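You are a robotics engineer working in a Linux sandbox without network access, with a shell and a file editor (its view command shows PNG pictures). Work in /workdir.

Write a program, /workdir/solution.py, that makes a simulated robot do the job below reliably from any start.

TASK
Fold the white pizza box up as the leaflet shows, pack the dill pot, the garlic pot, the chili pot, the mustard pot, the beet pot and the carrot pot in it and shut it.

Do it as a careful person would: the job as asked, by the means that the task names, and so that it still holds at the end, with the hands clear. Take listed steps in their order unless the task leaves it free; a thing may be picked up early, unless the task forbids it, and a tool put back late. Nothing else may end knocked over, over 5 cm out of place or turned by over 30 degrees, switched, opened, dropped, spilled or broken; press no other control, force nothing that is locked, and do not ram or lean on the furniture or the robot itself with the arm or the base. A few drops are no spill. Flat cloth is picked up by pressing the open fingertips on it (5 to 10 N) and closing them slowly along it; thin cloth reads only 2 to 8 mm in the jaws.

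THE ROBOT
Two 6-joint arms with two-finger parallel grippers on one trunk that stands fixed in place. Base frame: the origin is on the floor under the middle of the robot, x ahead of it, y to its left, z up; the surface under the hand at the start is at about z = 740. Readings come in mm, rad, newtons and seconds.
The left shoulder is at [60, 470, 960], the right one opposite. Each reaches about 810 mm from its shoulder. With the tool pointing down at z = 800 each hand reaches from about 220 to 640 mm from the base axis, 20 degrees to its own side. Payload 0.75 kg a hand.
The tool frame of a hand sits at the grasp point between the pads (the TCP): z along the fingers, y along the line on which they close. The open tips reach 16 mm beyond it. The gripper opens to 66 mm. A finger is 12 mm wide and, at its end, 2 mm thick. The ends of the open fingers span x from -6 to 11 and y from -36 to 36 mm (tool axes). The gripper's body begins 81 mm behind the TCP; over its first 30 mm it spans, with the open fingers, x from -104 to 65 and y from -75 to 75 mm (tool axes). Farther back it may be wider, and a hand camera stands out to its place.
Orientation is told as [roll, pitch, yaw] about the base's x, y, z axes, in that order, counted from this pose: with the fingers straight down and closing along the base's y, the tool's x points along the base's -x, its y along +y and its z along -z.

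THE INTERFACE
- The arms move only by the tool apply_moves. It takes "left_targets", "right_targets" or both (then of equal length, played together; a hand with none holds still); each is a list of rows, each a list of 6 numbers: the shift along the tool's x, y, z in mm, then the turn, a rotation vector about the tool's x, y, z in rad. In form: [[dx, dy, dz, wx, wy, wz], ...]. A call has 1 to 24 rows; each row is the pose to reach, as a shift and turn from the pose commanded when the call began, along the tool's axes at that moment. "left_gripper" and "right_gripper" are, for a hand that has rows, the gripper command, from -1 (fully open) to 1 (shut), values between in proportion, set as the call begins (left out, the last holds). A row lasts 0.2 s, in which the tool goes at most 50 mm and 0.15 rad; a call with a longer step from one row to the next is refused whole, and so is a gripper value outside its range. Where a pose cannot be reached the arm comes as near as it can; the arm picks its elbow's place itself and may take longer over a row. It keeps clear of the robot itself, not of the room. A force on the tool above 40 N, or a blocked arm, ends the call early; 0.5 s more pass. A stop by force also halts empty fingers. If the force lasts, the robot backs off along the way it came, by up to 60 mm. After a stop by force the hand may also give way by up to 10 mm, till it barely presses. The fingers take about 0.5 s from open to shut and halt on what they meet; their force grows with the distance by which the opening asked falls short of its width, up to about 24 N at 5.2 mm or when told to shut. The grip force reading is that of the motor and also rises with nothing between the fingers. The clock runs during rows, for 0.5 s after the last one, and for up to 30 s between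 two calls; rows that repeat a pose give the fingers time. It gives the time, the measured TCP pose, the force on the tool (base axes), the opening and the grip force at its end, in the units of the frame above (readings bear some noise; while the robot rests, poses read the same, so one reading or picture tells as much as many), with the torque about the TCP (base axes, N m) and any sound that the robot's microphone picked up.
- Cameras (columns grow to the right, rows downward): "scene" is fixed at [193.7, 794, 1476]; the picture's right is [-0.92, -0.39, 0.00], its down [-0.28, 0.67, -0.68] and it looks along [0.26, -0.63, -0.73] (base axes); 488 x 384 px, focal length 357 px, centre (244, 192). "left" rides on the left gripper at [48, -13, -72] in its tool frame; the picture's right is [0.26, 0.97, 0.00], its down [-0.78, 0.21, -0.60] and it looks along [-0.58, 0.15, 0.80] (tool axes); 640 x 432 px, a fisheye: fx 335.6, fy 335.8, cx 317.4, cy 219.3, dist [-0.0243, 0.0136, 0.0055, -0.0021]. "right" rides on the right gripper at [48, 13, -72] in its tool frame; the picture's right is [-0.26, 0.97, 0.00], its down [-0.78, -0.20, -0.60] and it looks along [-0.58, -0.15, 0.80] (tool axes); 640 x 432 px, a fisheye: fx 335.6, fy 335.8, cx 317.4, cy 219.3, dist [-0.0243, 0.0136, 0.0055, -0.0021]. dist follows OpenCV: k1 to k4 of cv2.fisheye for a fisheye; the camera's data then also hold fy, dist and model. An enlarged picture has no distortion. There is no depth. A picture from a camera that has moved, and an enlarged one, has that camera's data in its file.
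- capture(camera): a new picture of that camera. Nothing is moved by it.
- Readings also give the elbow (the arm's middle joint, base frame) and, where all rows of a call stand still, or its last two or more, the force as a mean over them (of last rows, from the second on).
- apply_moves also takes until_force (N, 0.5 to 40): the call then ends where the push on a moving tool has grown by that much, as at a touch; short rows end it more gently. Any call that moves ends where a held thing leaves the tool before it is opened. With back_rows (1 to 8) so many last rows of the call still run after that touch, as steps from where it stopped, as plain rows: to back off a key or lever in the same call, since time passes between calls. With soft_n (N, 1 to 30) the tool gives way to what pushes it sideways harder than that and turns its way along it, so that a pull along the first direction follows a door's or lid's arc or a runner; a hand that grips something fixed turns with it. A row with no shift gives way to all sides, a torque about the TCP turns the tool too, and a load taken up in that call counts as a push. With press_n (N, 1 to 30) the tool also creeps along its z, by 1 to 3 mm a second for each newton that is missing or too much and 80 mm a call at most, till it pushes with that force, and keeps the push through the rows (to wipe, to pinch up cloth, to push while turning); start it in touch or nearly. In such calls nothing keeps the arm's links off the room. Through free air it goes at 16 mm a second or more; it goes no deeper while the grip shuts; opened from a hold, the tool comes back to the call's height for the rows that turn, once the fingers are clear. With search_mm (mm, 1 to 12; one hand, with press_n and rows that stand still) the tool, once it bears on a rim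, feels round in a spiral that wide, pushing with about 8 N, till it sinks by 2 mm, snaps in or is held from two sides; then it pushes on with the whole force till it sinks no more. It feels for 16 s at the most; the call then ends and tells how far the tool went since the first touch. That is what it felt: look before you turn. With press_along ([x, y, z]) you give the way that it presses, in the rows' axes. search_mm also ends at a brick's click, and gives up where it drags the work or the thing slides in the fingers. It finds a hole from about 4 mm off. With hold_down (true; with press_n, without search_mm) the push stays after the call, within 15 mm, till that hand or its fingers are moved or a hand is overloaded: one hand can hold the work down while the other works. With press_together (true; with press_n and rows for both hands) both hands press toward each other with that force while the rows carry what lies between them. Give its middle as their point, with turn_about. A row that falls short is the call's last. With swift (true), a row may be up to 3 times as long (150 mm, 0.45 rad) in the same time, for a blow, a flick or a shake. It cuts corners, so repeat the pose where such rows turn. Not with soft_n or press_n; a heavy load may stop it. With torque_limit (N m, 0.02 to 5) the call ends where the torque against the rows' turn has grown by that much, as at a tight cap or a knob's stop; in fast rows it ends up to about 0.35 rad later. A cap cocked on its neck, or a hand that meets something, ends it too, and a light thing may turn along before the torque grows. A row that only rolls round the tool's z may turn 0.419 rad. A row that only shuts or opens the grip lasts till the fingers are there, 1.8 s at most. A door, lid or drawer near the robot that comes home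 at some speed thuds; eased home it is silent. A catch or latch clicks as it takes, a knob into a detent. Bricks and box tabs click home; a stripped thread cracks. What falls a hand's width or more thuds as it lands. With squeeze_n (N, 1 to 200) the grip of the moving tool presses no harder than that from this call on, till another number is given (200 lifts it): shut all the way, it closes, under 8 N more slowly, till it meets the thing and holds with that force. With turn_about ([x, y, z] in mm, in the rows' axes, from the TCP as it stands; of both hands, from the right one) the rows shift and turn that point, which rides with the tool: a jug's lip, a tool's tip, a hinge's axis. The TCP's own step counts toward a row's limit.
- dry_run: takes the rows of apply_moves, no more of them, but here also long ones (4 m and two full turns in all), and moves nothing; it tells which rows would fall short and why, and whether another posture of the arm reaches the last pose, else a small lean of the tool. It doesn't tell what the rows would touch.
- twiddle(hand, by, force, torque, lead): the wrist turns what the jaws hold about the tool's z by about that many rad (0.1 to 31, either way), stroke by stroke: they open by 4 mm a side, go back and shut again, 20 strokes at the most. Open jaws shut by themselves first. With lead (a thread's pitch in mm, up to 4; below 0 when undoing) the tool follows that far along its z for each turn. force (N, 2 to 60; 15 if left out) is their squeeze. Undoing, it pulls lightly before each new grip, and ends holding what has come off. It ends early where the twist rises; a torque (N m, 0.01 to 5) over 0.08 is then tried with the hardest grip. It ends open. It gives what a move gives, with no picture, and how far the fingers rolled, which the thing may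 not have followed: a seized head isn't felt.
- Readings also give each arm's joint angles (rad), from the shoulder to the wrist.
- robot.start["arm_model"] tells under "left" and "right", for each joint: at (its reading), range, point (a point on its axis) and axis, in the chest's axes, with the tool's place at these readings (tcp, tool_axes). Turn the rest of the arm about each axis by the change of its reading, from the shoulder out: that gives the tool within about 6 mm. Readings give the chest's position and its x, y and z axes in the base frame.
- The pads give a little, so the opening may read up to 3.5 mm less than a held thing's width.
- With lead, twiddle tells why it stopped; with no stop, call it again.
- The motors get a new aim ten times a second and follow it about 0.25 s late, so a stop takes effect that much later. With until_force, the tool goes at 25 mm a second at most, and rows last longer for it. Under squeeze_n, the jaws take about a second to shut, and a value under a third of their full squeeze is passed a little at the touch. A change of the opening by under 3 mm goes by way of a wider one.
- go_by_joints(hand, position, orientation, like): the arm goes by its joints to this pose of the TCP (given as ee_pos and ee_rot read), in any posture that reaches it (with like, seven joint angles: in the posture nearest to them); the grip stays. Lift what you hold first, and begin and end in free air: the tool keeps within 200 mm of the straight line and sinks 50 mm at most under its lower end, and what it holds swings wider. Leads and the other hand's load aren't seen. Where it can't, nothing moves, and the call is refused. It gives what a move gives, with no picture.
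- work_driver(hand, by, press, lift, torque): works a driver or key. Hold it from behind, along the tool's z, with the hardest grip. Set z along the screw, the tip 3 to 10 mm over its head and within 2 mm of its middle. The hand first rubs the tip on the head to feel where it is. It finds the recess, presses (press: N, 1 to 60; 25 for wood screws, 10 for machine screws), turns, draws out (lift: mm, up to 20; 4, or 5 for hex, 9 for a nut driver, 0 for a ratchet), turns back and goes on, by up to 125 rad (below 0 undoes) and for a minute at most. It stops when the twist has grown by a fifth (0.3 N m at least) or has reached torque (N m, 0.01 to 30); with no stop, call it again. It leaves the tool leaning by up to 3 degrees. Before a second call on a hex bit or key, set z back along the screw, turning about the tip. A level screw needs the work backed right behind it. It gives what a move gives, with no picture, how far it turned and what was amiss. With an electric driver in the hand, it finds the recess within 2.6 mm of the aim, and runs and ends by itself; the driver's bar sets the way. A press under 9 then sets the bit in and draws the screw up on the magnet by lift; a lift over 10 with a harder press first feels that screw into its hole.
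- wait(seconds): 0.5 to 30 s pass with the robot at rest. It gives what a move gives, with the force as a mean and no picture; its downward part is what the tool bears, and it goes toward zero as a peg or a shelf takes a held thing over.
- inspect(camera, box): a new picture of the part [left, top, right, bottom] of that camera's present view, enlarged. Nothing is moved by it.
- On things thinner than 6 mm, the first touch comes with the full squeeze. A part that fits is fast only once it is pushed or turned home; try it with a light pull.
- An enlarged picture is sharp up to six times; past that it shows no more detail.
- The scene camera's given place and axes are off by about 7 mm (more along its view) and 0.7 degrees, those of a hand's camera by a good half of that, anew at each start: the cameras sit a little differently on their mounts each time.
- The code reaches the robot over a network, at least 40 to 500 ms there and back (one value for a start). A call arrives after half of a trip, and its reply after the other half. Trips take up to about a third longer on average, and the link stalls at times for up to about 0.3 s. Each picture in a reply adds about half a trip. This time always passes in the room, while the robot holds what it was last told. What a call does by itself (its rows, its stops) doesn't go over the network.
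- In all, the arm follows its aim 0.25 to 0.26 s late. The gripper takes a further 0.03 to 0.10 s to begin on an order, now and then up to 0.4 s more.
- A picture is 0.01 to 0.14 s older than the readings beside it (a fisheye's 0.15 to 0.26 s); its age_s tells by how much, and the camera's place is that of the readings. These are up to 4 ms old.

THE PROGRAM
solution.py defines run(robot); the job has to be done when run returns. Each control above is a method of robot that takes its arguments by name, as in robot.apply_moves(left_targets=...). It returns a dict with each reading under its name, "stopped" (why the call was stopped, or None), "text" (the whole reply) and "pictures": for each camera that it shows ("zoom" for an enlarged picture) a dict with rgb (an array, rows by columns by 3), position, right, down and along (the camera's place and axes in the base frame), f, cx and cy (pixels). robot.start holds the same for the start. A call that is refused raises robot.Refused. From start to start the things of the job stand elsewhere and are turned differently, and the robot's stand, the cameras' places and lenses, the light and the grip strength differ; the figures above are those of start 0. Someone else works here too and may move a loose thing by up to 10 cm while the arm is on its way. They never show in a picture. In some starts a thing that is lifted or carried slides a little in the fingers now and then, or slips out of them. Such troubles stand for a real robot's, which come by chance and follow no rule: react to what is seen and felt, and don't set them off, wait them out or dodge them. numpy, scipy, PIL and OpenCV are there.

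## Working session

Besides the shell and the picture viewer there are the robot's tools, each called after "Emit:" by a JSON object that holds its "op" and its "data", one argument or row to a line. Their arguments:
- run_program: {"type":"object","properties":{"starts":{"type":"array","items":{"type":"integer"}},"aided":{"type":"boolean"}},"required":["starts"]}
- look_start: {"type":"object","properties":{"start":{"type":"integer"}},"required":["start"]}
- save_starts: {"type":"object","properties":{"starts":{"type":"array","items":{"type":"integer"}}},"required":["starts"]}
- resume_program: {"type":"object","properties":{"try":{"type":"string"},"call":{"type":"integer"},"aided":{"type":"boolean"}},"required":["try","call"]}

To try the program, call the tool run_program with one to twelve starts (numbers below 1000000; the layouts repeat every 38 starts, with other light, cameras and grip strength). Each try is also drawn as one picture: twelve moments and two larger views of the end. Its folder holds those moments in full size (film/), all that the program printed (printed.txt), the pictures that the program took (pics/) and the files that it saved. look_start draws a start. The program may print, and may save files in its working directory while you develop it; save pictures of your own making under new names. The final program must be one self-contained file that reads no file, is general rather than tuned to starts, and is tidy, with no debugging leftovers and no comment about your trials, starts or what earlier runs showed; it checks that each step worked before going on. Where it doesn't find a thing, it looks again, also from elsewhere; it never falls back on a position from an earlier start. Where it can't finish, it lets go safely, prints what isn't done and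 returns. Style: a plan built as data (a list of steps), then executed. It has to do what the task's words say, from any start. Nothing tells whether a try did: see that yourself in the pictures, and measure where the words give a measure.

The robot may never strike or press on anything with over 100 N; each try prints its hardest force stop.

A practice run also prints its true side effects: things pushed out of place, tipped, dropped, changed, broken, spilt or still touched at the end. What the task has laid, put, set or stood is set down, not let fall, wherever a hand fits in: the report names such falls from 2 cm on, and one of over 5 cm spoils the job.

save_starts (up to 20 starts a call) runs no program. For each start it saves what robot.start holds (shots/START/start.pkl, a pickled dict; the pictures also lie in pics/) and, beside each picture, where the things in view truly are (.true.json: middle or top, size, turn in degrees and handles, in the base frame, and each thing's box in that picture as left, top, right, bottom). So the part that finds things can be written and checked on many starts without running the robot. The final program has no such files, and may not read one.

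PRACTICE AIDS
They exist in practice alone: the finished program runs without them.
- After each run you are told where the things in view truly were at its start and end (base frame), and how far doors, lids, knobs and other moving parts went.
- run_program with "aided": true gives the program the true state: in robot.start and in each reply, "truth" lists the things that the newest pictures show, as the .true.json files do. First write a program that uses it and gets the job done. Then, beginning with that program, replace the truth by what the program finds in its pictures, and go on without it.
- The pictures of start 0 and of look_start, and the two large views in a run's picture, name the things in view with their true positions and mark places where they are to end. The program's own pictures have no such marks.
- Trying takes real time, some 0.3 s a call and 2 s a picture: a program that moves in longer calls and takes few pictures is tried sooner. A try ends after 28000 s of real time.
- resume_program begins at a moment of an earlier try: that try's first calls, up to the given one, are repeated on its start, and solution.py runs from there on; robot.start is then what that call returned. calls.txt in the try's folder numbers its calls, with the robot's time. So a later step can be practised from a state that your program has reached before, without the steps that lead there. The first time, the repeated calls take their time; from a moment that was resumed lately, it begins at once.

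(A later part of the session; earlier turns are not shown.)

```bash
cd /workdir; cat src/4_arms.py; cat src/7_plan.py; cat dbg.py | head -120
```

```text
# ---------------------------------------------------------------------------------------------------------- the arms

class Arm:
    """One arm. It corrects for the joints' offsets, friction and softness."""

    def __init__(self, bot, side):
        self.bot, self.side = bot, side
        self.offsets, self.mount = np.zeros(6), MOUNT[side]
        self.lag_up = np.radians([.12, .6, .55, .1, .35, .15])
        self.lag_down = np.radians([.12, 1.15, .5, .25, .45, .15])
        self.aim = self.travel = self.lens = None
        self.command, self.direction, self.adrift = self.reading(), np.zeros(6), False

    def rebase(self):
        """After a stop the robot counts from where the tool stands."""
        self.command, self.direction, self.adrift = self.reading(), np.zeros(6), True

    def value(self, name):
        return np.array(self.bot.last[f'{self.side}_{name}'])

    def reading(self):
        return self.value('ee_pos'), Rotation.from_euler('xyz', self.value('ee_rot')).as_matrix() @ POINTING_DOWN

    def opening(self):
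        return float(self.value('opening'))

    def grip_force(self):
        return float(self.value('gripper_force'))

    def pressing(self):
        return self.value('contact_force')[2]

    def joints(self):
        told, solved = np.delete(self.value('joint angles'), 2), inverse(self.side, *self.reading())
        return told if solved is None or abs(solved - told).max() > .02 else (told + solved) / 2

    def pose(self):
        return forward(self.side, self.joints() + self.offsets)[:2]

    def tip(self, finger=0):
        p, R = self.pose()
        return p + R @ (TIP + [0, finger * self.opening() / 2, 0])

    def solve(self, p, R):
        inward = SHOULDER[self.side] - p + HAND * R[:, 2]
        q = inverse(self.side, p + inward * np.clip(1 - (UPPER_ARM + FOREARM - 1.5) / norm(inward), 0, .01), R)
        if q is None or np.maximum(q - self.offsets - JOINT_HIGH, JOINT_LOW - q + self.offsets).max() > .04:
            raise Trouble(f'the {self.side} hand cannot reach there')
        return np.clip(q - self.offsets, JOINT_LOW + .002, JOINT_HIGH - .002)

    def joint_path(self, start, way, step, turn, by_joints):
        path = []
        for (p0, R0), (p1, R1) in zip([start] + way, way):
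            if by_joints:
                q0, q1 = self.solve(p0, R0), self.solve(p1, R1)
                n = max(abs(q1 - q0) @ [600, 600, 450, 0, 200, 0] / step, abs(q1 - q0).max() / turn)
                path += list(np.linspace(q0, q1, int(n) + 2)[1:])
            else:
                w = log_rot(R0.T @ R1)
                n = max(1, int(np.ceil(max(norm(p1 - p0) / step, norm(w) / turn))))
                path += [self.solve(p0 + (p1 - p0) * i / n, R0 @ rot(w * i / n)) for i in range(1, n + 1)]
        return path

    def go(self, *way, width=None, step=35, turn=.13, by_joints=False, mode='fresh', push=None, finger=0, **options):
        """Move through poses. `push` is a force for a fingertip to exert.

        Mode 'fresh' starts from the measured pose and 'free' also learns the friction. 'track' goes on from the last
        aim, and 'hold' does so without changing the allowance for friction.
        """
        fresh = mode in ('fresh', 'free')
        start = self.pose() if fresh else self.aim
        q = self.joints() if fresh else self.solve(*start)
        path = self.joint_path(start, list(way), step, turn, by_joints)
        self.aim, self.travel = way[-1], path[-1] - (path[-3] if len(path) > 2 else self.joints())
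        poses = []
        for goal in path:
            moving = (abs(goal - q) > (.0007 if fresh else .002)) & (mode != 'hold')
            self.direction, q = np.where(moving, np.sign(goal - q), self.direction), np.where(moving, goal, q)
            command = goal + self.lag_up * (self.direction > 0) - self.lag_down * (self.direction < 0)
            if push is not None:
                command += strain(self.side, goal, push, finger * self.opening() / 2)
            command = np.clip(command, JOINT_LOW + .002, JOINT_HIGH - .002)
            command[2] = max(command[2], .21)
            poses.append(forward(self.side, command)[:2])
        stop = self.send(poses, width, **options)
        if mode == 'free' and not stop:
            self.learn()
        return stop

    def send(self, poses, width=None, **options):
        """Play commanded poses, with the jaws told to `width`. Returns why the robot stopped early, if it did."""
        rows = []
        for (p0, R0), (p1, R1) in zip([self.command] + poses, poses):
            w = log_rot(R0.T @ R1)
            n = int(max(norm(p1 - p0) / 48, norm(w) / .145)) + 1
            rows += [(p0 + (p1 - p0) * i / n, R0 @ rot(w * i / n)) for i in range(1, n + 1)]
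        if width is not None:
            options[f'{self.side}_gripper'] = float(np.clip(1 - width / 33, -1, 1))
        for first in range(0, len(rows), 24):
            part, (p0, R0) = rows[first:first + 24], self.command
            options[f'{self.side}_targets'] = [[*(R0.T @ (p - p0)), *log_rot(R0.T @ R)] for p, R in part]
            reply = self.bot.note(self.bot.robot.apply_moves(**options))
            self.command = part[-1]
            if reply['stopped'] or 'out of reach' in reply['text']:
                self.rebase()
                if 'would meet' in reply['text']:
                    raise Trouble('the robot is in its own way')
                return reply['stopped'] or 'out of reach'
        return None

    def learn(self):
        """Update how far each joint trails its command."""
        command = inverse(self.side, *self.command)
        if command is not None:
            lag = command - self.joints()
            self.lag_up += .4 * (self.travel > .01) * (np.clip(lag, -.01, .035) - self.lag_up)
            self.lag_down += .4 * (self.travel < -.01) * (np.clip(-lag, -.01, .035) - self.lag_down)

    def to(self, *way, within=.7, tries=4, **options):
        """Move through free air and correct until the tool is at the last pose."""
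        if self.go(*way, mode='free', **options):
            raise Trouble(f'the {self.side} hand met something')
        p, R = way[-1]
        goal = self.solve(p, R)
        for _ in range(tries):
            now, axes = self.pose()
            command = inverse(self.side, *self.command)
            if command is None or (norm(now - p) < within and norm(log_rot(axes @ R.T)) < .008):
                return
            error = goal - self.joints()
            off = abs(error) > [.0008, .0008, .001, .003, .002, .004]
            reversing = off & (np.sign(error) != self.direction)
            lag = .85 * np.where(error > 0, self.lag_up, -self.lag_down)
            command = np.where(reversing, goal + lag, command + off * error)
            self.direction = np.where(off, np.sign(error), self.direction)
            pose = forward(self.side, np.clip(command, JOINT_LOW, JOINT_HIGH))[:2]
            if norm(pose[0] - self.command[0]) > 45:
                return
            self.send([pose])

    def jaws(self, width, rows=3, **options):
        return self.send([self.command] * rows, width, **options)

    def rise(self, height):
        """Lift the fingertips straight up to at least this height above the table."""
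        p, R = self.pose()
        lift = TABLE + height - min(self.tip(1)[2], self.tip(-1)[2])
        if lift > 8:
            above = [p + lift * UP + k * level(bearing(SHOULDER[self.side] - p)) for k in (0, 15, 30, 50)]
            self.go((max(above, key=lambda at: min(room(self.side, at, R), .1)), R))

    def raised(self, p, R, height, back):
        """A pose above this one and drawn toward the shoulder, farther if need be; or None."""
        inward = level(bearing(SHOULDER[self.side] - p))
        options = (vec(*p[:2], max(p[2], TABLE + height)) + (back + k) * inward for k in (0, 30, 60, 90))
        return next(((at, R) for at in options if room(self.side, at, R) > .2), None)

    def way_to(self, p, R):
        """Poses that lead to this one without brushing the other arm, the box or anything else."""
        other = self.bot.left if self is self.bot.right else self.bot.right
        groups = [balls(other.side, *other.pose(), other.opening()) + [0, 0, 0, 10], self.bot.things]
        groups += [self.bot.box.balls()] if self.bot.box else []
        here, options = self.pose(), []
        for k, detour in enumerate((None, (0, 80), (150, 0), (210, 0), (150, 80), (280, 0), (280, 80), (340, 0))):
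            way = [self.raised(*here, *detour), self.raised(p, R, *detour), (p, R)] if detour else [(p, R)]
            if all(way):
                path = [self.joints()] + self.joint_path(here, way, 25, .2, True)
                bodies = [balls(self.side, *forward(self.side, q + self.offsets)[:2], self.opening()) for q in path]
                gaps = np.array([[gap(group, body) for group in groups] for body in bodies])
                options.append(((gaps - gaps[[0, -1]].min(0, initial=12)).min(), -k, way))
                if options[-1][0] > -2:
                    break
        return max(options)[2]

    def swing(self, p, R, **options):
        """Go to a pose in free air by the joints."""
        if self.adrift:
            here, axes = self.command = self.reading()
            self.adrift = False
            with suppress(self.bot.robot.Refused):
                self.bot.note(self.bot.robot.go_by_joints(
                    hand=self.side, position=here.tolist(), like=self.value('joint angles').tolist(),
                    orientation=Rotation.from_matrix(axes @ POINTING_DOWN).as_euler('xyz').tolist()))
        if self.go(*self.way_to(p, R), by_joints=True, mode='free', **options):
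            raise Trouble(f'the {self.side} hand met something')

    def park(self):
        s = 1 if self.side == 'left' else -1
        p = vec(330, s * 320, TABLE + 280)
        if norm(self.pose()[0] - p) > 30:
            self.rise(75)
            self.swing(p, tool(-s * 20), width=66, squeeze_n=200)

    def camera(self, joints, offsets=None, mount=None):
        p, R = forward(self.side, joints + (self.offsets if offsets is None else offsets))[:2]
        at, axes = mount or self.mount
        return p + R @ at, R @ axes

    def picture(self):
        """A picture from the resting hand, with the corrected camera pose."""
        self.jaws(None, 1)
        pic = Picture(self.bot.robot.capture(camera=self.side)['pictures'][self.side])
        at, axes = MOUNT[self.side]
        R = pic.R @ axes.T
        pic.joints = inverse(self.side, pic.p - R @ at, R)
        pic.p, pic.R = self.camera(pic.joints)
        return pic

    def picture_from(self, options):
        """A picture from the cheapest of these poses."""
        if not options:
            raise Trouble('there is no view of that place')
        self.rise(75)
        self.swing(*min(options, key=lambda option: option[0])[1:], width=66, squeeze_n=200)
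        return self.picture()

    def foresee(self, p, R):
        """The camera as it would stand at this tool pose, with the part of its view that the fingers hide."""
        pic = copy(self.lens)
        pic.p, pic.R = p + R @ self.mount[0], R @ self.mount[1]
        return pic

    def calibrate(self, views, box, move_box):
        """Fit the joint offsets, the camera mount and maybe the blank's pose to views of the flat blank."""
        views = [(pic, *fit) for pic in views for fit in [fit_flat(pic, box)] if fit]
        if len(views) < 3:
            raise Trouble(f'the {self.side} camera does not see the blank well enough')
        self.lens = copy(views[0][0])
        self.lens.dark = np.median([view[0].dark for view in views], 0)
        seen_tips = np.median([find_fingertips(view[0], self.side) for view in views], 0)
        tips = TIP + np.outer([-1, 1] if self.side == 'left' else [1, -1], [0, 32.9, 0])
        spread = vec(1.5, 1, 1, 1.5, 2, 3, 3, 3, 3, .4, .4, .4, *([60, 60, 1.5, 8] if move_box else [.3, .3, .3, .1]))
        at, axes = MOUNT[self.side]

        def unpack(x):
            mount = at + x[6:9], rot(np.radians(x[9:12])) @ axes
            return np.radians(x[:6]), mount, box.centre + x[12:15], box.yaw + x[15]

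        def errors(x):
            offsets, mount, centre, yaw = unpack(x)
            out = [x / spread, (views[0][0].project(tips, *mount) - seen_tips).ravel() / .7]
            for pic, model, pixels, outward in views:
                uv = pic.project(centre + model @ rot_z(yaw).T, *self.camera(pic.joints, offsets, mount))
                r = ((uv - pixels) * outward).sum(1)
                out.append(r / (1 + (r / .7) ** 2) ** .25 / 1.2)
            return np.concatenate(out)

        fit = least_squares(errors, np.zeros(16))
        if np.percentile(abs(fit.fun), 85) > 1.2:
            raise Trouble(f'the views of the {self.side} camera do not agree')
        self.offsets, self.mount, centre, yaw = unpack(fit.x)
        if move_box:
            box.centre, box.yaw = centre, yaw


class Bot:
    """The robot and what it knows of the job."""

    def __init__(self, robot):
        self.robot, self.last = robot, robot.start
        self.left, self.right = Arm(self, 'left'), Arm(self, 'right')
        self.box = None
        self.fixed = {}  # the angles of hinges that are locked
        self.pots = {}
        self.free_to = None  # the y up to which the table is bare beyond the lid
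        self.clear_from = 165  # the least y of the box at which the pots leave room to fold its front
        self.bare_spots = None
        self.things = np.zeros((0, 4))  # whatever else stands on the table, as spheres
        self.finished = set()
        self.clicks = self.retries = 0

    def note(self, reply):
        self.last = reply
        self.clicks += reply['text'].count('click')
        if reply['stopped']:
            self.left.rebase()
            self.right.rebase()
        return reply

    def wait(self, seconds):
        self.note(self.robot.wait(seconds=seconds))

    def viewpoints(self, arm, target, heading, height):
        """Tool poses that hold the camera above a point, or as nearly as may be, and how far each is from that."""
        home, card = level(bearing(SHOULDER[arm.side] - target)), self.box and self.box.balls()
        for turn in range(-150, 181, 30):
            R = tool(heading + turn)
            for back in range(0, 330, 15):
                p = target + height * UP + 70 * R[:, 0] - R @ arm.mount[0] + back * home
                if room(arm.side, p, R) > .6 and p[0] > 230:
                    if not self.box or gap(card, balls(arm.side, p, R, 66)) > 20:
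                        yield abs(turn) + back, p, R
                    break

    def view(self, arm, target, heading, height):
        """Take a picture of a place from above."""
        return arm.picture_from(list(self.viewpoints(arm, target, heading, height)))

    def look(self, at=(0, 0), moved=(), heading=None, height=215):
        """Update the box's pose and the hinges that `moved`. Take the most telling views until it is certain."""
        arm, box, pics = self.left, self.box, []
        heading = bearing(-arm.pose()[1][:, 0]) if heading is None else heading
        pivot, inward = box.at(*at), box.at(0, 60) - box.at(*at)
        moved = tuple(name for name in moved if name not in self.fixed)
        for higher in (0, 25, 130, 150, 60):
            options = []
            for target in (pivot, pivot + inward * min(1, 55 / (norm(inward) + 1))):
                for detour, p, R in self.viewpoints(arm, target, heading, height + higher):
                    pic = arm.foresee(p, R)
                    if all(pic.R[:, 2] @ other.R[:, 2] < .93 for other in pics):
                        options.append((doubt_left(box, pics + [pic], moved, pivot) + detour / 600, p, R))
            pics.append(arm.picture_from(options))
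            guess, sureness = track(box, pics, moved, pivot)
            if sureness >= 1 - .12 * (len(pics) - 1):
                box.centre, box.yaw, box.angle = guess.centre, guess.yaw, guess.angle | self.fixed
                return pics[-1]
        raise Trouble('the box cannot be made out')

# ---------------------------------------------------------------------------------------------------------- the plan

def locate_blank(bot):
    """Find the blank, and calibrate the left hand on it."""
    bot.box = None
    found = find_blank(Picture(bot.robot.capture(camera='scene')['pictures']['scene']))
    for y, heading in ((220, 0), (120, -60), (350, 40)):
        found = found or find_blank(bot.view(bot.left, vec(430, y, TABLE), heading, 400))
    if not found:
        return False
    bot.box = found
    box, arm, views = bot.box, bot.left, []
    for y, turn, tilt, height in ((40, 0, 15, 230), (150, 80, 20, 170), (-30, 150, 10, 150), (60, -70, 25, 150),
                                  (-20, -140, 5, 190)):
        target = box.at(0, y)
        ahead = bearing(target - SHOULDER['left'])
        R = tool(ahead + turn, -tilt)
        sight = R @ CAMERA_AXES[:, 2]
        for back in range(0, 260, 20):
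            p = target + sight * height / sight[2] - R @ CAMERA_AT - back * level(ahead)
            p[0] = np.clip(p[0], 260, box.centre[0] + 40)
            if room('left', p, R) > .6:
                arm.swing(p, R, width=66)
                views.append(arm.picture())
                break
    arm.calibrate(views, box, True)
    return True


def measure_room(bot):
    """See how far the table is bare beyond the lid."""
    end = max(bot.box.at(0, 353)[1], 480)
    bot.free_to = free_run(bot.view(bot.left, vec(430, end + 30, TABLE), 90, 330), bot.box)
    return bot.free_to > 440


def calibrate_right(bot):
    """Calibrate the right hand on the same blank, so that both hands agree."""
    box, arm, views = bot.box, bot.right, []
    bot.left.park()
    at, axes = MOUNT['right']
    for y, turn, elevation, roll, distance in ((-60, 0, 45, 0, 280), (-90, 35, 40, -30, 260), (-40, -25, 55, 40, 260),
                                               (-100, 10, 35, -60, 250), (-80, -10, 40, 60, 240)):
        target = box.at(0, y)
        for k in range(12):
            side, rise = bearing(SHOULDER['right'] - target) + turn * (1 - k / 14), max(25, elevation - 2.5 * k)
            sight, across = -cos(rise) * level(side) - sin(rise) * UP, level(side - 90)
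            R = np.c_[across, np.cross(sight, across), sight] @ rot_z(roll) @ rot_x(-10) @ axes.T
            p = target - sight * (distance + 15 * k) - R @ at
            if room('right', p, R) > .7 and p[2] > TABLE + 90:
                arm.swing(p, R, width=66)
                views.append(arm.picture())
                break
    arm.calibrate(views, box, False)
    return True


# A step's action returns whether it worked. `moves` names the hinges that a failed try may have left anywhere.
Step = namedtuple('Step', 'text action moves arguments tries', defaults=((), (), 3))
PLAN = [
    Step('find the blank', locate_blank),
    Step('measure the room on the table', measure_room),
    Step('calibrate the right hand', calibrate_right),
    Step('move pots out of the way', clear_way, tries=5),
    Step('fold up one side wall', raise_side, tuple(SIDES), tries=4),
    Step('fold up the other side wall', raise_side, tuple(SIDES), tries=4),
    Step('fold in the right front ear', fold_ear, ('right front ear',), ('right', 'front')),
    Step('fold in the left front ear', fold_ear, ('left front ear',), ('left', 'front')),
    Step('fold in the right back ear', fold_ear, ('right back ear',), ('right', 'back')),
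    Step('fold in the left back ear', fold_ear, ('left back ear',), ('left', 'back')),
    Step('crease the inner wall', raise_flap, FRONT[1:], ('inner wall',)),
    Step('fold up the front wall', raise_front, FRONT),
    Step('roll the inner wall over until its tabs click', roll_front, FRONT, tries=4),
    Step('fold up the right lid wing', raise_flap, ('right lid wing',), ('right lid wing',)),
    Step('fold up the left lid wing', raise_flap, ('left lid wing',), ('left lid wing',)),
    Step('fold up the lid flap', raise_flap, ('lid flap',), ('lid flap',)),
    Step('fold up the back wall and the lid', raise_lid, COVER),
    Step('pack the six pots', pack_pots, tries=8),
    Step('shut the lid', shut_lid, COVER, tries=4),
]


def let_go(bot):
    """Open the hands and draw them clear of the work."""
    for arm in (bot.right, bot.left):
        try:
            p, R = arm.pose()
            if p[2] < TABLE + 240:
                width = min(66, arm.opening() + 20)
                if room(arm.side, p + 3 * UP, R) > .1:
                    arm.go(*[(p + 3 * UP, R)] * 3, width=width, squeeze_n=200)
                else:
                    arm.jaws(width, squeeze_n=200)
                away = [p + 3 * UP - 50 * R[:, 2], p + 40 * UP - 25 * R[:, 2], p + 60 * UP]
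                with suppress(Trouble):
                    arm.go((max(away, key=lambda at: min(room(arm.side, at, R), .3)), R), step=12)
                    arm.rise(110)
            arm.park()
        except (Trouble, bot.robot.Refused) as trouble:
            print(f'The {arm.side} hand is not clear: {trouble}')


def attempt(bot, step):
    """Do a step; after a failure let go, look at the box afresh and try again."""
    for bot.retries in range(step.tries):
        try:
            if bot.retries and bot.free_to:
                bot.look((0, 40), step.moves, 0, 370)
            if step.action(bot, *step.arguments):
                return True
            print(f'Not yet done: {step.text}')
        except (Trouble, bot.robot.Refused) as trouble:
            print(f'Trouble ({step.text}): {trouble}')
        let_go(bot)
    return False


def run(robot):
    bot = Bot(robot)
    for k, step in enumerate(PLAN):
        if not attempt(bot, step):
            print('Not done: ' + '; '.join(rest.text for rest in PLAN[k:]))
            return
    let_go(bot)
    print('The box is folded, packed and shut.')

# ===== dev hooks =====
import sys,os,pickle,traceback,time
np.set_printoptions(precision=1,suppress=True,linewidth=200)
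class D: T={}; n=0; off=None; site=None; bot=None; S=0; fresh=set(); t0=0
def LOG(*a): print(*a,file=D.log); D.log.flush()
class Proxy:
    def __init__(s,r): s.r=r; s.start=r.start; s.Refused=r.Refused; s.upd(r.start)
    def upd(s,r):
        for t in r.get('truth') or []: D.T[t['name'].replace('white pizza box','').strip() or 'box']=t
        D.clock=r.get('clock',getattr(D,'clock',0))
    def __getattr__(s,k):
        def f(**kw):
            r=getattr(s.r,k)(**kw); D.n+=1; s.upd(r)
            if k=='capture': D.fresh={t['name'] for t in r.get('truth') or []}
            elif D.bot: D.bot.last=r; line(k,kw,r)
            return r
        return f
def tpose():
    b=D.T['box']; c=vec(*b['centre']); P=[(vec(0,0,0),c)]
    for n,q in (('left side',(-86.5,0)),('right side',(86.5,0)),('front wall',(0,-91.7)),('back wall',(0,91.6))):
        if n in D.T:
            w=vec(*D.T[n]['pivot'])
            if norm((c+rot_z(b['yaw'])@vec(*q,0)-w)[:2])<2.2: P.append((vec(*q,0),w))
    m=np.array([p[0] for p in P]); w=np.array([p[1] for p in P]); mm=m-m.mean(0); ww=w-w.mean(0); y0=np.radians(b['yaw']); k=4000
    yaw=np.degrees(np.arctan2((mm[:,0]*ww[:,1]-mm[:,1]*ww[:,0]).sum()+k*np.sin(y0),(mm[:,:2]*ww[:,:2]).sum()+k*np.cos(y0)))
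    c=w.mean(0)-rot_z(yaw)@m.mean(0); c[2]=TABLE; return c,yaw
def cal(p):
    t,d=D.off or (vec(0,0,0),0); return rot_z(d)@vec(p[0],p[1],TABLE)+t
def truebox():
    c,y=tpose(); b=Box(cal(c),y+(D.off[1] if D.off else 0))
    for n in HINGES:
        if n in D.T: b.angle[n]=D.T[n]['now']
    return b
AB=lambda n:''.join(w[0] for w in n.split())
def angs(b): return ' '.join(f'{AB(n)}={a:.0f}' for n,a in b.angle.items() if abs(a)>.9)
def line(k,kw,r):
    f=sys._getframe(2); st=[]
    while f and f.f_code.co_name!='attempt':
        if f.f_code.co_name not in('send','go','<genexpr>','move'): st.append(f.f_code.co_name)
        f=f.f_back
    a=D.bot.right if 'right_targets' in kw or kw.get('hand')=='right' else D.bot.left; rr=lambda v:' '.join('%.0f'%x for x in v)
    txt=' | '.join(l for l in r['text'].split('\n') if l and not l.startswith(('left_','right_','chest','clock','left joints','right joints','stops so'))).replace('the commanded pose is now the measured one','').replace('(the readings are from after the stop)','').replace('approached as far as the arm can','')[:130]
    s=D.site; tb=truebox() if 'box' in D.T else None; F=a.value('contact_force'); out=f"{D.n} {'<'.join(st[:3])}: "
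    if s is not None and 'carry' not in st and 'view' not in st and 'move_box' not in st:
        out+=(f"A {rr(s.tip())} B {rr((a.tip(s.flip)-s.origin)@s.axes)} ph {s.lean():.0f}" if a.side=='left' else f"R {rr((a.tip()-s.origin)@s.axes)}")+f" w {a.opening():.0f}/{a.grip_force():.0f} F {rr(F@s.axes)}"
        if tb:
            names=list(s.moved)[:3]+(['left front ear','right front ear','left side','right side'] if 'roll_front' in st else ['lid flap','left lid wing','right lid wing','left side','right side','left back ear','right back ear','front wall'] if isinstance(s,Lid) else [])
            out+=f" | {rr([tb.angle[n] for n in names])} | {rr(((tb.at(*s.hinge)-s.origin)@s.axes)[:2])} {(tb.yaw+s.facing-bearing(s.axes[:,0])+180)%360-180:.0f} {D.T['box']['tilt'] or ''}"
    else: out+=f"{a.side[0]} {rr(a.tip()-TABLE*UP)} w {a.opening():.0f}/{a.grip_force():.0f} F {rr(F)}"
    LOG(out,('!! '+txt) if txt else '')
_si=Site.look
def _sl(s,*a): D.site=s; return _si(s,*a)
Site.look=_sl
_hv=Site.hover
def _h(s,*a):
    if D.site is not s or getattr(D,'post',0)!=(s.flip,s.tilt): D.post=(s.flip,s.tilt); LOG('site',s.moved[:1],s.flip,s.tilt,'%.2f'%s.free)
    D.site=s; return _hv(s,*a)
Site.hover=_h
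_ll=Lid.look
def _l2(s,*a): D.site=s; return _ll(s,*a)
Lid.look=_l2
_ap=Arm.picture
def _p(s):
    pic=_ap(s); pic.n=D.n; pic.side=s.side; return pic
Arm.picture=_p
def dump(kind,pics,**k):
    with open('samples.pkl','ab') as f: pickle.dump(dict(kind=kind,pics=[(getattr(p,'n',0),getattr(p,'side',''),p.p,p.R) for p in pics],**k),f)
st_=lambda b:(b.centre.copy(),b.yaw,dict(b.angle))
_cal=Arm.calibrate
def _c(s,views,box,mv):
    _cal(s,views,box,mv); LOG('cal',s.side,len(views),np.degrees(s.offsets),box.centre,'%.1f'%box.yaw)
    if mv and 'box' in D.T: c,y=tpose(); D.off=(box.centre-rot_z(box.yaw-y)@c,box.yaw-y); LOG('truth',c,y)
Arm.calibrate=_c
_fb,_tr,_fp,_fr=find_blank,track,find_pots,free_run
def find_blank(pic):
    b=_fb(pic); t=truebox() if 'box' in D.T else None; LOG('blank',b and (b.centre,b.yaw),t and (t.centre,t.yaw)); return b
def track(box,pics,moved,pivot):
    t=truebox() if 'box' in D.T else None; prior=st_(box); t0=time.process_time(); g,sure=_tr(box,pics,moved,pivot); at=box.local(pivot)
    dump('track',pics,prior=prior,moved=tuple(moved),pivot=pivot,truth=t and st_(t),got=st_(g),ok=sure,step=D.step)
    ok=sure>=1-.12*(len(pics)-1)
    LOG(f'{D.n} TRACK',len(pics),'%.2f'%sure,'ok' if ok else 'no',','.join(map(AB,moved)),g.centre[:2],'%.1f'%g.yaw,angs(g),'' if not t else f"ERR {(t.local(g.at(*at))-at)[:2]} {g.yaw-t.yaw:.1f} "+' '.join(f'{AB(n)}{g.angle[n]-t.angle[n]:+.0f}' for n in HINGES if abs(g.angle[n]-t.angle[n])>3.5),'%.1fs'%(time.process_time()-t0))
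    return g,sure
def find_pots(pic,box):
    got=_fp(pic,box); t={n:cal(D.T[n]['centre'])+UP*(3 if D.T[n]['foot_top_z'][0]>741.5 else 0) for n in POTS if n in D.fresh}
    dump('pots',[pic],truth=t,box=st_(box),got=got)
    LOG(f'{D.n} POTS',' '.join(f'{n[:4]}{p[:2].round()}'+(f'e{norm((p-t[n])[:2]):.0f}' if n in t else '') for n,p in got.items()))
    return got
def free_run(pic,box):
    got=_fr(pic,box); dump('free',[pic],box=st_(box),got=got); LOG('free',got); return got
_at=attempt
def attempt(bot,step):
    D.bot=bot; D.step=step.text; D.site=None; LOG('==',step.text,D.n,'t=%.0f'%D.clock,'real %.0f'%(time.time()-D.t0)); return _at(bot,step)
_run=run
def run(robot):
    D.S=int(os.getcwd().split('start')[-1]); D.log=open('log.txt','w'); D.t0=time.time(); vary(D.S); so=sys.stdout
    class Tee:
        def write(s,t): so.write(t); D.log.write('>> '+t if t.strip() else t)
        def flush(s): pass
    sys.stdout=Tee()
    try: _run(Proxy(robot))
    except Exception: traceback.print_exc(file=D.log); so.write('EXC '+traceback.format_exc()[-300:])
    if 'box' in D.T: LOG('END',D.n,'t=%.0f'%D.clock,'real %.0f'%(time.time()-D.t0),angs(truebox()))
    sys.stdout=so; D.log.flush()
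```

```bash
cd /workdir; cat /tmp/sub.py; cat v/roll.py; cat v/sum.sh; cat v/seg.sh; python v/roll.py 061 | head -150
```

```text
def sub(p,*pairs):
    p='/workdir/'+p; s=open(p).read()
    for a,b in pairs:
        assert s.count(a)==1,(p,a,s.count(a))
        s=s.replace(a,b)
    open(p,'w').write(s)
import glob,re,sys,numpy as np
pat=re.compile(r'^(\d+) (\S+): (A|R) (.*?) w (\d+)/(\d+) F (\S+) (\S+) (\S+) \| (.*?) \| (.*?)(!!.*)?$')
for r in sorted(sum((glob.glob(f'runs/{b}_start*') for b in sys.argv[1:]),[])):
    on=False; out=[]; F=0; started=False; Rx=Ry=0; Az=0
    for l in open(r+'/log.txt'):
        if l.startswith('=='): on='roll the' in l
        if not on: continue
        if l.startswith('>>'): out.append('\n    FAIL'); started=False
        m=pat.match(l.rstrip())
        if not m: continue
        a=[float(x) for x in m[10].split()]
        if m[3]=='R': F=float(m[9]); Rx,Ry=m[4].split()[:2]
        else: Az=m[4].split()[2]
        if m[2].startswith('jaws<roll') and not started and m[3]=='A': started=True; out.append(f'[R{Rx},{Ry} z{Az} s{a[5]:.0f},{a[6]:.0f}]')
        if started is True and (m[2].startswith('jaws<roll') or 'press<roll' in m[2]):
            x=47.9*np.cos(np.radians(a[0]))+6.8*np.cos(np.radians(a[0]+a[1]))+48*np.cos(np.radians(sum(a[:3])))
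            x-=47.9*np.cos(np.radians(a[0]))*0
            out.append(f"{F:.0f}{'w'+m[5] if m[3]=='A' else ''}:{a[1]:.0f}/{-x:.0f}")
        if m[12] and 'click' in m[12]:
            out.append('CLICK'); started='done'
    print(r[5:],' '.join(out))
#!/bin/bash
# usage: sum.sh 058
for d in /workdir/runs/$1_*; do echo "$(basename $d) looks $(grep -c 'TRACK.* ok' $d/log.txt)+$(grep -c 'TRACK.* no' $d/log.txt) $(grep '^END' $d/log.txt)"; grep -E '^>> (Tr|Not|The (left|right))|Error' $d/log.txt | cut -c1-130 | uniq -c; done
#!/bin/bash
# seg.sh run pattern nlines
awk -v pat="$2" -v n="$3" '$0~"^== "pat{on=1} on{print; if(++c>=n) exit}' runs/$1/log.txt | sed -e 's/<[a-z_<]*:/:/' -e 's/ *$//' | cut -c1-170
061_start38 [R-16,-101 z19 s88,88] 15w8:57/7 16:58/7 27:59/7 27w10:70/8 26:79/8 -1:82/8 CLICK
061_start39 [R-15,-100 z18 s88,88] 17w8:57/7 17:58/7 23:59/7 23w10:69/8 26:76/6 36:82/6 CLICK
061_start40 [R-16,-99 z14 s88,88] 16w9:58/7 19:59/7 24:60/6 24w10:69/7 31:80/7 CLICK
061_start41 [R-16,-112 z12 s88,88] 17w8:58/6 17:59/7 23:60/6 23w11:70/9 30:70/9 30w11:70/8 30w12:70/9 30w10:70/8 14:72/6 14w14:70/8 30:70/8 30:70/8 30w14:70/8 31:70/8 31w10:70/7 31w10:70/7 31w13:70/8 
    FAIL [R-15,-101 z4 s89,89] 17w10:65/6 19:65/6 25:65/6 25w9:66/6 30:66/6 30w9:68/6 30w14:70/10 30w12:70/9 15:70/6 15w15:71/11 24:71/11 30:71/11 30w15:71/11 30w14:71/11 30w14:71/11 30w15:71/11 
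    FAIL [R-15,-112 z17 s88,88] 16w8:59/7 18:61/6 22:62/6 22w13:72/11 30:71/12 30w13:71/12 30w14:71/12 30w13:71/11 14:70/6 14w15:73/13 24:72/13 34:73/13 34w15:73/13 34w14:73/13 34w14:73/12 34w14:73/12 
    FAIL [R-14,-99 z5 s89,89] 15w9:68/6 18:68/6 26:68/6 26w11:70/7 30:70/7 30w11:70/7 30w13:70/7 30w11:70/7 14:71/6 14w14:72/8 20:81/8 CLICK
061_start44 [R-16,-100 z10 s88,88] 17w9:58/7 19:59/6 25:59/7 25w10:69/6 35:72/6 29:74/7 29w9:75/7 29w13:83/8 CLICK
061_start45 [R-15,-99 z12 s89,89] 13w10:56/7 22:58/7 22w9:62/6 30:67/6 30w14:64/11 3:68/7 27:80/6 27w13:81/6 CLICK
061_start49 [R-13,-95 z8 s89,89] 16w8:57/7 22:59/7 22w9:66/6 26:78/7 35:83/7 CLICK
061_start53 [R-17,-99 z18 s88,88] 17w8:57/7 16:59/6 26:60/6 26w11:70/10 30:70/9 30w11:70/8 30w12:70/9 30w10:70/8 14:70/6 14w13:70/10 24:70/11 36:71/11 36w13:71/11 36w12:70/11 36w12:70/10 36w13:70/10 
    FAIL [R-16,-114 z14 s88,88] 16w8:59/7 21:60/6 21w10:70/9 29:70/8 29w10:70/8 29w13:70/8 29w10:70/7 15:72/6 15w14:73/7 24:82/7 CLICK
061_start54 [R-16,-99 z6 s89,89] 15w29:6/28 
    FAIL [R-16,-111 z5 s90,90] 18w35:0/34 
    FAIL [R-16,-112 z20 s90,90] 15w9:52/8 20:57/7 24:58/7 24w10:70/8 34:70/8 34w10:70/8 34w13:70/8 34w9:72/6 15:72/6 15w14:72/7 20:80/8 31:84/7 CLICK
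061_start69 [R-15,-111 z17 s88,88] 16w8:58/7 20:58/7 25:59/7 25w11:70/8 30:70/8 30w11:70/8 30w15:70/8 30w11:70/7 14:72/6 14w14:72/8 20:79/8 32:83/6 CLICK
061_start72 [R-17,-100 z4 s88,88] 16w9:58/6 20:58/7 25:59/7 25w10:69/6 31:81/6 CLICK
061_start75 [R-17,-100 z15 s88,88] 16w8:58/6 17:59/6 25:59/7 25w10:70/7 1:65/7 22:70/8 22w10:70/8 26:70/8 31:70/8 31w13:70/8 31w10:70/8 18:70/6 13:70/6 13w14:69/8 20:70/7 33:70/8 33w14:70/8 33w10:70/7 33w10:70/7 33w13:70/8 
    FAIL 
    FAIL [R-16,-99 z17 s88,88] 17w8:60/6 19:62/6 22:62/6 22w16:76/16 28:75/15 30:75/15 30w15:75/14 30w15:75/14 30w15:74/15 15:72/13 15w14:70/8 23:70/9 33:70/9 33w14:70/9 33w10:70/8 33w9:73/7 33w13:85/7 CLICK
```

```bash
cd /workdir; v/seg.sh 061_start54 "roll the" 330 | grep -nE "roll_front|press<roll|>>" | head -5; v/seg.sh 061_start54 "roll the" 130 | sed -n 28,125p
```

```text
66:938 roll_front: A -58 -0 92 B 7 -1 92 ph -0 w 66/0 F 1 1 -2 | 86 3 99 89 89 82 84 | -1 -2 -1
67:939 roll_front: A -30 -1 90 B 18 -1 90 ph 0 w 47/0 F -2 -3 -0 | 87 3 99 89 89 82 84 | -1 -2 -1
68:940 roll_front: A -30 -1 49 B 14 -1 49 ph 0 w 44/0 F 1 -0 2 | 86 4 104 89 89 82 84 | -1 -2 -1
69:941 roll_front: A -27 0 42 B 12 -0 42 ph 1 w 39/0 F 2 -0 8 | 88 5 118 89 89 84 84 | -1 -2 -1 2
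77:>> Trouble (roll the inner wall over until its tabs click): the inner wall is not in the fingers
901 press: A -20 2 2 B 1 3 6 ph 9 w 21/0 F 5 0 9 | 88 82 85 84 88 | -5 2 -0
902 wait: A -20 2 3 B 1 2 6 ph 9 w 21/0 F 3 0 8 | 88 82 85 84 88 | -6 2 0
903 press: A -27 2 3 B 13 3 6 ph 4 w 39/2 F -10 4 22 | 86 82 84 84 86 | -12 2 -0
904 press: A -28 2 2 B 29 2 6 ph 4 w 57/3 F -10 5 21 | 86 82 84 84 86 | -13 1 -0
905 leave: A -24 -1 74 B 32 -1 79 ph 5 w 56/0 F 0 0 -2 | 86 82 84 84 86 | -12 1 -1
906 swing: A 22 20 122 B 23 -46 123 ph 0 w 66/0 F -4 2 -0 | 86 82 84 84 86 | -12 1 -1
907 jaws: A 23 20 123 B 23 -46 123 ph 0 w 66/0 F -4 2 0 | 86 82 84 84 86 | -12 1 -1
908 TRACK 1 2.85 ok rs [395.9 228.5] -6.7 fw=50 wt=6 iw=69 ls=83 lfe=82 lbe=88 rs=85 rfe=84 rbe=88 ERR [-0.9 -0.2] -0.0 wt+5 iw-6 0.2s
909 swing: A 46 23 124 B -20 23 125 ph 0 w 66/0 F -3 -3 0 | 50 1 75 82 84 84 86 | -0 1 0
910 jaws: A 46 23 124 B -20 23 124 ph 0 w 66/0 F -3 -4 -0 | 50 1 75 82 84 84 86 | -0 1 0
911 TRACK 1 1.93 ok fw,wt,iw [395.7 228.8] -6.6 fw=51 wt=3 iw=72 ls=83 lfe=83 lbe=88 rs=85 rfe=84 rbe=88 ERR [-1.   0.2] 0.1  0.7s
site ('front wall',) -1 0 2.41
912 swing: A -16 4 98 B 50 -4 95 ph -3 w 66/0 F -1 -1 1 | 50 1 75 82 84 84 86 | 0 1 -0
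913 swing: A -15 -0 97 B 51 -0 94 ph -3 w 66/0 F 1 1 1 | 50 1 75 82 84 84 86 | 0 1 -0
914 prop_front: A -15 -1 12 B 51 -0 9 ph -3 w 66/0 F 1 1 1 | 50 1 75 82 84 84 86 | 0 1 -0
915 to: A -15 -2 3 B 51 -2 2 ph -1 w 66/0 F 2 3 -2 | 50 1 75 82 84 84 86 | 0 1 -0
916 to: A -13 -1 8 B 53 -1 8 ph 0 w 66/0 F 4 3 -2 | 50 1 75 82 84 84 86 | 0 1 -0
917 to: A -15 -1 6 B 52 -1 6 ph 0 w 66/0 F -2 -3 1 | 50 1 75 82 84 84 86 | 0 1 -0
918 to: A -15 -0 7 B 51 -0 7 ph -0 w 66/0 F 0 0 -2 | 50 1 75 82 84 84 86 | 0 1 -0
919 to: A -15 -1 5 B 51 -1 5 ph -0 w 66/0 F 2 2 -1 | 50 1 75 82 84 84 86 | 0 1 -0
920 plant: A -12 0 2 B 54 0 2 ph 0 w 66/0 F -2 -3 1 | 50 1 75 82 84 84 86 | 0 1 -0
921 press: A -12 1 2 B 54 1 2 ph 0 w 66/0 F -0 -1 14 | 50 1 75 82 84 84 86 | 0 1 -0
922 press: A -12 1 2 B 53 1 0 ph -2 w 66/0 F 1 2 18 | 50 1 75 82 84 84 86 | 0 1 -0
923 press: A -12 1 2 B 47 0 -0 ph -2 w 60/0 F 6 6 11 | 50 1 75 82 84 84 86 | 0 1 0
924 press: A -12 1 2 B 42 0 0 ph -2 w 54/0 F 6 6 12 | 50 1 75 82 84 84 86 | 0 0 -0
925 press: A -11 0 2 B 36 -0 1 ph -2 w 47/0 F 5 7 12 | 50 1 75 82 84 84 86 | 1 1 -0
926 press: A -13 -1 4 B 22 -1 33 ph 40 w 46/0 F 1 2 21 | 82 1 75 88 88 82 84 | -0 -1 -1
927 swing: R 461 -58 264 w 66/0 F -0 0 1 | 82 1 75 88 88 82 84 | -0 -1 -1
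928 swing: R 217 74 226 w 0/25 F 3 -2 1 | 83 1 75 88 88 82 84 | -0 -1 -1
929 swing: R 21 -120 121 w 0/24 F 2 -1 1 | 83 1 75 88 88 82 84 | -0 -1 -1
930 to: R -11 -101 64 w 0/25 F 3 -0 3 | 83 2 78 88 88 82 84 | -0 -1 -1
931 to: R -12 -100 65 w 0/24 F 2 -1 0 | 83 2 78 88 88 82 84 | -0 -1 -1
932 to: R -15 -100 69 w 0/24 F 0 -1 -1 | 83 2 78 88 88 82 84 | -1 -2 -1
933 to: R -11 -100 63 w 0/25 F -2 2 -2 | 83 2 80 88 88 82 84 | -1 -2 -1
934 __init__: R -15 -100 60 w 0/25 F 3 -2 6 | 85 3 99 89 89 82 84 | -1 -2 -1
935 press: R -16 -99 60 w 0/25 F 3 -1 15 | 86 3 99 89 89 82 84 | -1 -2 -1
936 press: A -14 -1 3 B 28 -1 38 ph 40 w 54/0 F 1 2 8 | 86 3 99 89 89 82 84 | -1 -2 -1
937 press: A -14 -1 4 B 36 -2 45 ph 40 w 64/0 F 2 2 7 | 86 3 99 89 89 82 84 | -1 -2 -1
938 roll_front: A -58 -0 92 B 7 -1 92 ph -0 w 66/0 F 1 1 -2 | 86 3 99 89 89 82 84 | -1 -2 -1
939 roll_front: A -30 -1 90 B 18 -1 90 ph 0 w 47/0 F -2 -3 -0 | 87 3 99 89 89 82 84 | -1 -2 -1
940 roll_front: A -30 -1 49 B 14 -1 49 ph 0 w 44/0 F 1 -0 2 | 86 4 104 89 89 82 84 | -1 -2 -1
941 roll_front: A -27 0 42 B 12 -0 42 ph 1 w 39/0 F 2 -0 8 | 88 5 118 89 89 84 84 | -1 -2 -1 2
942 press: A -40 -3 20 B 0 -3 19 ph -1 w 41/19 F 0 1 0 | 86 1 123 89 89 86 86 | -3 -2 -1 3
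943 press: A -40 -3 19 B 0 -3 19 ph -0 w 40/30 F -1 -1 6 | 87 -1 126 89 89 86 86 | -3 -2 -1 4
944 press: A -33 -3 9 B -1 -3 9 ph -1 w 32/30 F -2 -3 -1 | 90 1 139 90 90 88 88 | -3 -1 -1 8
945 press: A -31 -2 6 B -1 -3 6 ph -1 w 30/30 F -2 -2 -0 | 90 6 138 90 90 88 88 | -2 -2 -1 9
946 press: A -30 -3 6 B -1 -3 5 ph -1 w 29/29 F -4 -5 4 | 90 6 139 90 90 88 88 | -2 -1 -1 8
947 press: A -30 -2 5 B -1 -2 5 ph -1 w 29/28 F -5 -6 5 | 90 6 139 90 90 89 89 | -2 -1 -1 8
948 jaws: A -30 -2 6 B -1 -2 5 ph -1 w 29/28 F -5 -4 5 | 90 6 139 90 90 89 89 | -2 -1 -1 8
>> Trouble (roll the inner wall over until its tabs click): the inner wall is not in the fingers
949 let_go: R -16 -91 67 w 19/0 F -5 3 5 | 90 6 139 | -2 -0 -1 8
950 let_go: R 10 -109 90 w 20/0 F -4 1 -4 | 90 6 140 | 0 -1 1 7
951 rise: R 14 -111 97 w 20/0 F -3 1 -3 | 90 6 140 | 1 -1 1 7
952 swing: R 363 80 224 w 66/0 F -3 2 0 | 90 4 142 | 1 -0 1 7
953 swing: R 461 -57 259 w 66/0 F -1 2 -0 | 90 4 142 | 2 -0 0 7
954 let_go: A -35 -3 7 B 14 -3 6 ph -1 w 48/0 F 1 0 -2 | 58 1 85 | -11 -1 1
955 let_go: A -36 -2 56 B 13 -2 56 ph -1 w 48/0 F -0 -1 -2 | 53 1 85 | -17 1 1
956 rise: A -35 -3 106 B 13 -3 106 ph -1 w 48/0 F -0 -0 -2 | 53 1 85 | -17 1 1
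957 swing: A -198 -108 259 B -133 -122 259 ph 0 w 66/0 F 1 2 0 | 53 1 85 | -17 1 1
958 swing: A -209 -121 265 B -145 -136 265 ph -0 w 66/0 F 1 3 0 | 53 1 85 | -17 1 1
959 swing: A -193 -77 280 B -127 -70 281 ph 0 w 66/0 F 1 -2 -1 | 53 1 85 | -17 1 1
960 jaws: A -193 -77 280 B -127 -70 280 ph 0 w 66/0 F -1 -3 -2 | 53 1 85 | -17 1 1
961 TRACK 1 0.78 no fw,wt,iw [397.  244.2] -5.4 fw=55 wt=3 iw=80 ls=83 lfe=84 lbe=88 rs=85 rfe=84 rbe=88 ERR [ 0.3 -0.6] -0.1 iw-5 0.4s
962 swing: A -197 -26 305 B -158 -79 305 ph -0 w 66/0 F -2 -2 -2 | 53 1 85 | -17 1 1
963 jaws: A -198 -26 305 B -158 -79 305 ph -0 w 66/0 F -1 -2 -2 | 53 1 85 | -17 1 1
964 TRACK 2 2.80 ok fw,wt,iw [396.8 243.9] -5.4 fw=56 wt=3 iw=80 ls=84 lfe=83 lbe=88 rs=86 rfe=85 rbe=88 ERR [ 0.1 -0.8] -0.1 iw-5 0.8s
965 swing: l 307 253 80 w 44/0 F -0 0 2
966 to: l 308 253 26 w 44/0 F 1 -0 1
967 jaws: l 309 253 25 w 2/32 F 2 -0 5
968 move_box: l 327 233 27 w 2/33 F -2 1 0
969 to: l 327 234 26 w 2/33 F -0 0 2
970 jaws: l 326 235 24 w 30/0 F -1 1 1
971 rise: l 327 234 76 w 30/0 F 0 0 -2
972 swing: l 435 301 125 w 66/0 F -2 1 -0
973 jaws: l 436 301 126 w 66/0 F -3 1 -0
974 TRACK 1 1.62 ok  [412.2 225.2] -6.3 fw=55 wt=3 iw=80 ls=84 lfe=83 lbe=88 rs=85 rfe=85 rbe=88 ERR [-0.  -0.1] -0.2 iw-6 0.1s
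975 swing: A -104 -3 150 B -71 -60 150 ph -0 w 66/0 F -1 -2 0 | 52 1 85 83 84 84 86 | 1 18 0
976 jaws: A -104 -3 150 B -71 -60 150 ph -0 w 66/0 F -1 -3 -0 | 52 1 85 83 84 84 86 | 1 18 0
977 TRACK 1 2.62 ok ls,rs [412.2 225.4] -6.3 fw=56 wt=3 iw=79 ls=84 lfe=85 lbe=88 rs=86 rfe=85 rbe=89 ERR [-0.1  0. ] -0.2 fw+4 iw-6 0.3s
978 swing: A -95 11 124 B -62 -46 124 ph -0 w 66/0 F -1 -4 0 | 52 1 85 83 84 84 86 | -0 0 0
979 jaws: A -95 11 124 B -62 -46 124 ph -0 w 66/0 F -1 -3 0 | 52 1 85 83 84 84 86 | -0 0 0
980 TRACK 1 2.25 ok fw,wt,iw [412.5 225.2] -6.3 fw=56 wt=8 iw=75 ls=84 lfe=84 lbe=88 rs=86 rfe=84 rbe=88 ERR [-0.1 -0.3] -0.2 wt+7 iw-11 0.3s
981 swing: A -19 0 99 B 47 0 96 ph -3 w 66/0 F -3 -3 0 | 52 1 85 83 84 84 86 | -0 0 0
982 prop_front: A -20 -1 12 B 46 -0 9 ph -2 w 66/0 F 1 1 2 | 52 1 85 83 84 84 86 | -0 0 0
983 to: A -21 -1 4 B 45 -1 3 ph -0 w 66/0 F 4 4 -1 | 52 1 85 83 84 84 86 | -0 0 0
984 to: A -19 -1 8 B 47 -1 8 ph 0 w 66/0 F 4 5 -1 | 52 1 85 83 84 84 86 | -0 0 0
985 to: A -20 -1 7 B 46 -1 7 ph -0 w 66/0 F -3 -3 2 | 52 1 85 83 84 84 86 | -0 0 0
986 to: A -19 0 8 B 47 0 8 ph -0 w 66/0 F -3 -3 0 | 52 1 85 83 84 84 86 | -0 0 0
987 to: A -20 -1 8 B 46 -0 7 ph -0 w 66/0 F 1 1 0 | 52 1 85 83 84 84 86 | -0 0 0
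988 plant: A -19 -1 2 B 47 -1 2 ph 0 w 66/0 F 1 0 3 | 52 1 85 83 84 84 86 | -0 0 0
989 press: A -19 -1 2 B 47 -1 2 ph 0 w 66/0 F 0 -1 19 | 52 1 85 83 84 84 86 | -0 0 0
990 press: A -19 -1 2 B 46 -1 -0 ph -2 w 66/0 F -2 -2 20 | 52 1 85 83 84 84 86 | -1 0 0
991 press: A -19 -1 2 B 41 -1 -0 ph -2 w 60/0 F 5 4 12 | 52 1 85 83 84 84 86 | 0 0 0
992 press: A -18 -1 2 B 34 -1 0 ph -2 w 52/0 F 5 4 12 | 52 1 85 83 84 84 86 | 1 -0 0
993 press: A -19 -1 4 B 21 -1 37 ph 40 w 51/0 F 1 2 19 | 83 1 85 88 88 82 84 | 0 -0 0
994 swing: R 204 57 230 w 0/25 F 2 -1 0 | 83 1 85 88 88 82 84 | 0 -0 0
995 swing: R 18 -131 129 w 0/24 F 3 -1 1 | 83 1 85 88 89 82 84 | 0 -0 0
996 to: R -13 -111 68 w 0/25 F 3 -0 1 | 83 1 85 88 89 82 84 | 0 -0 0
```

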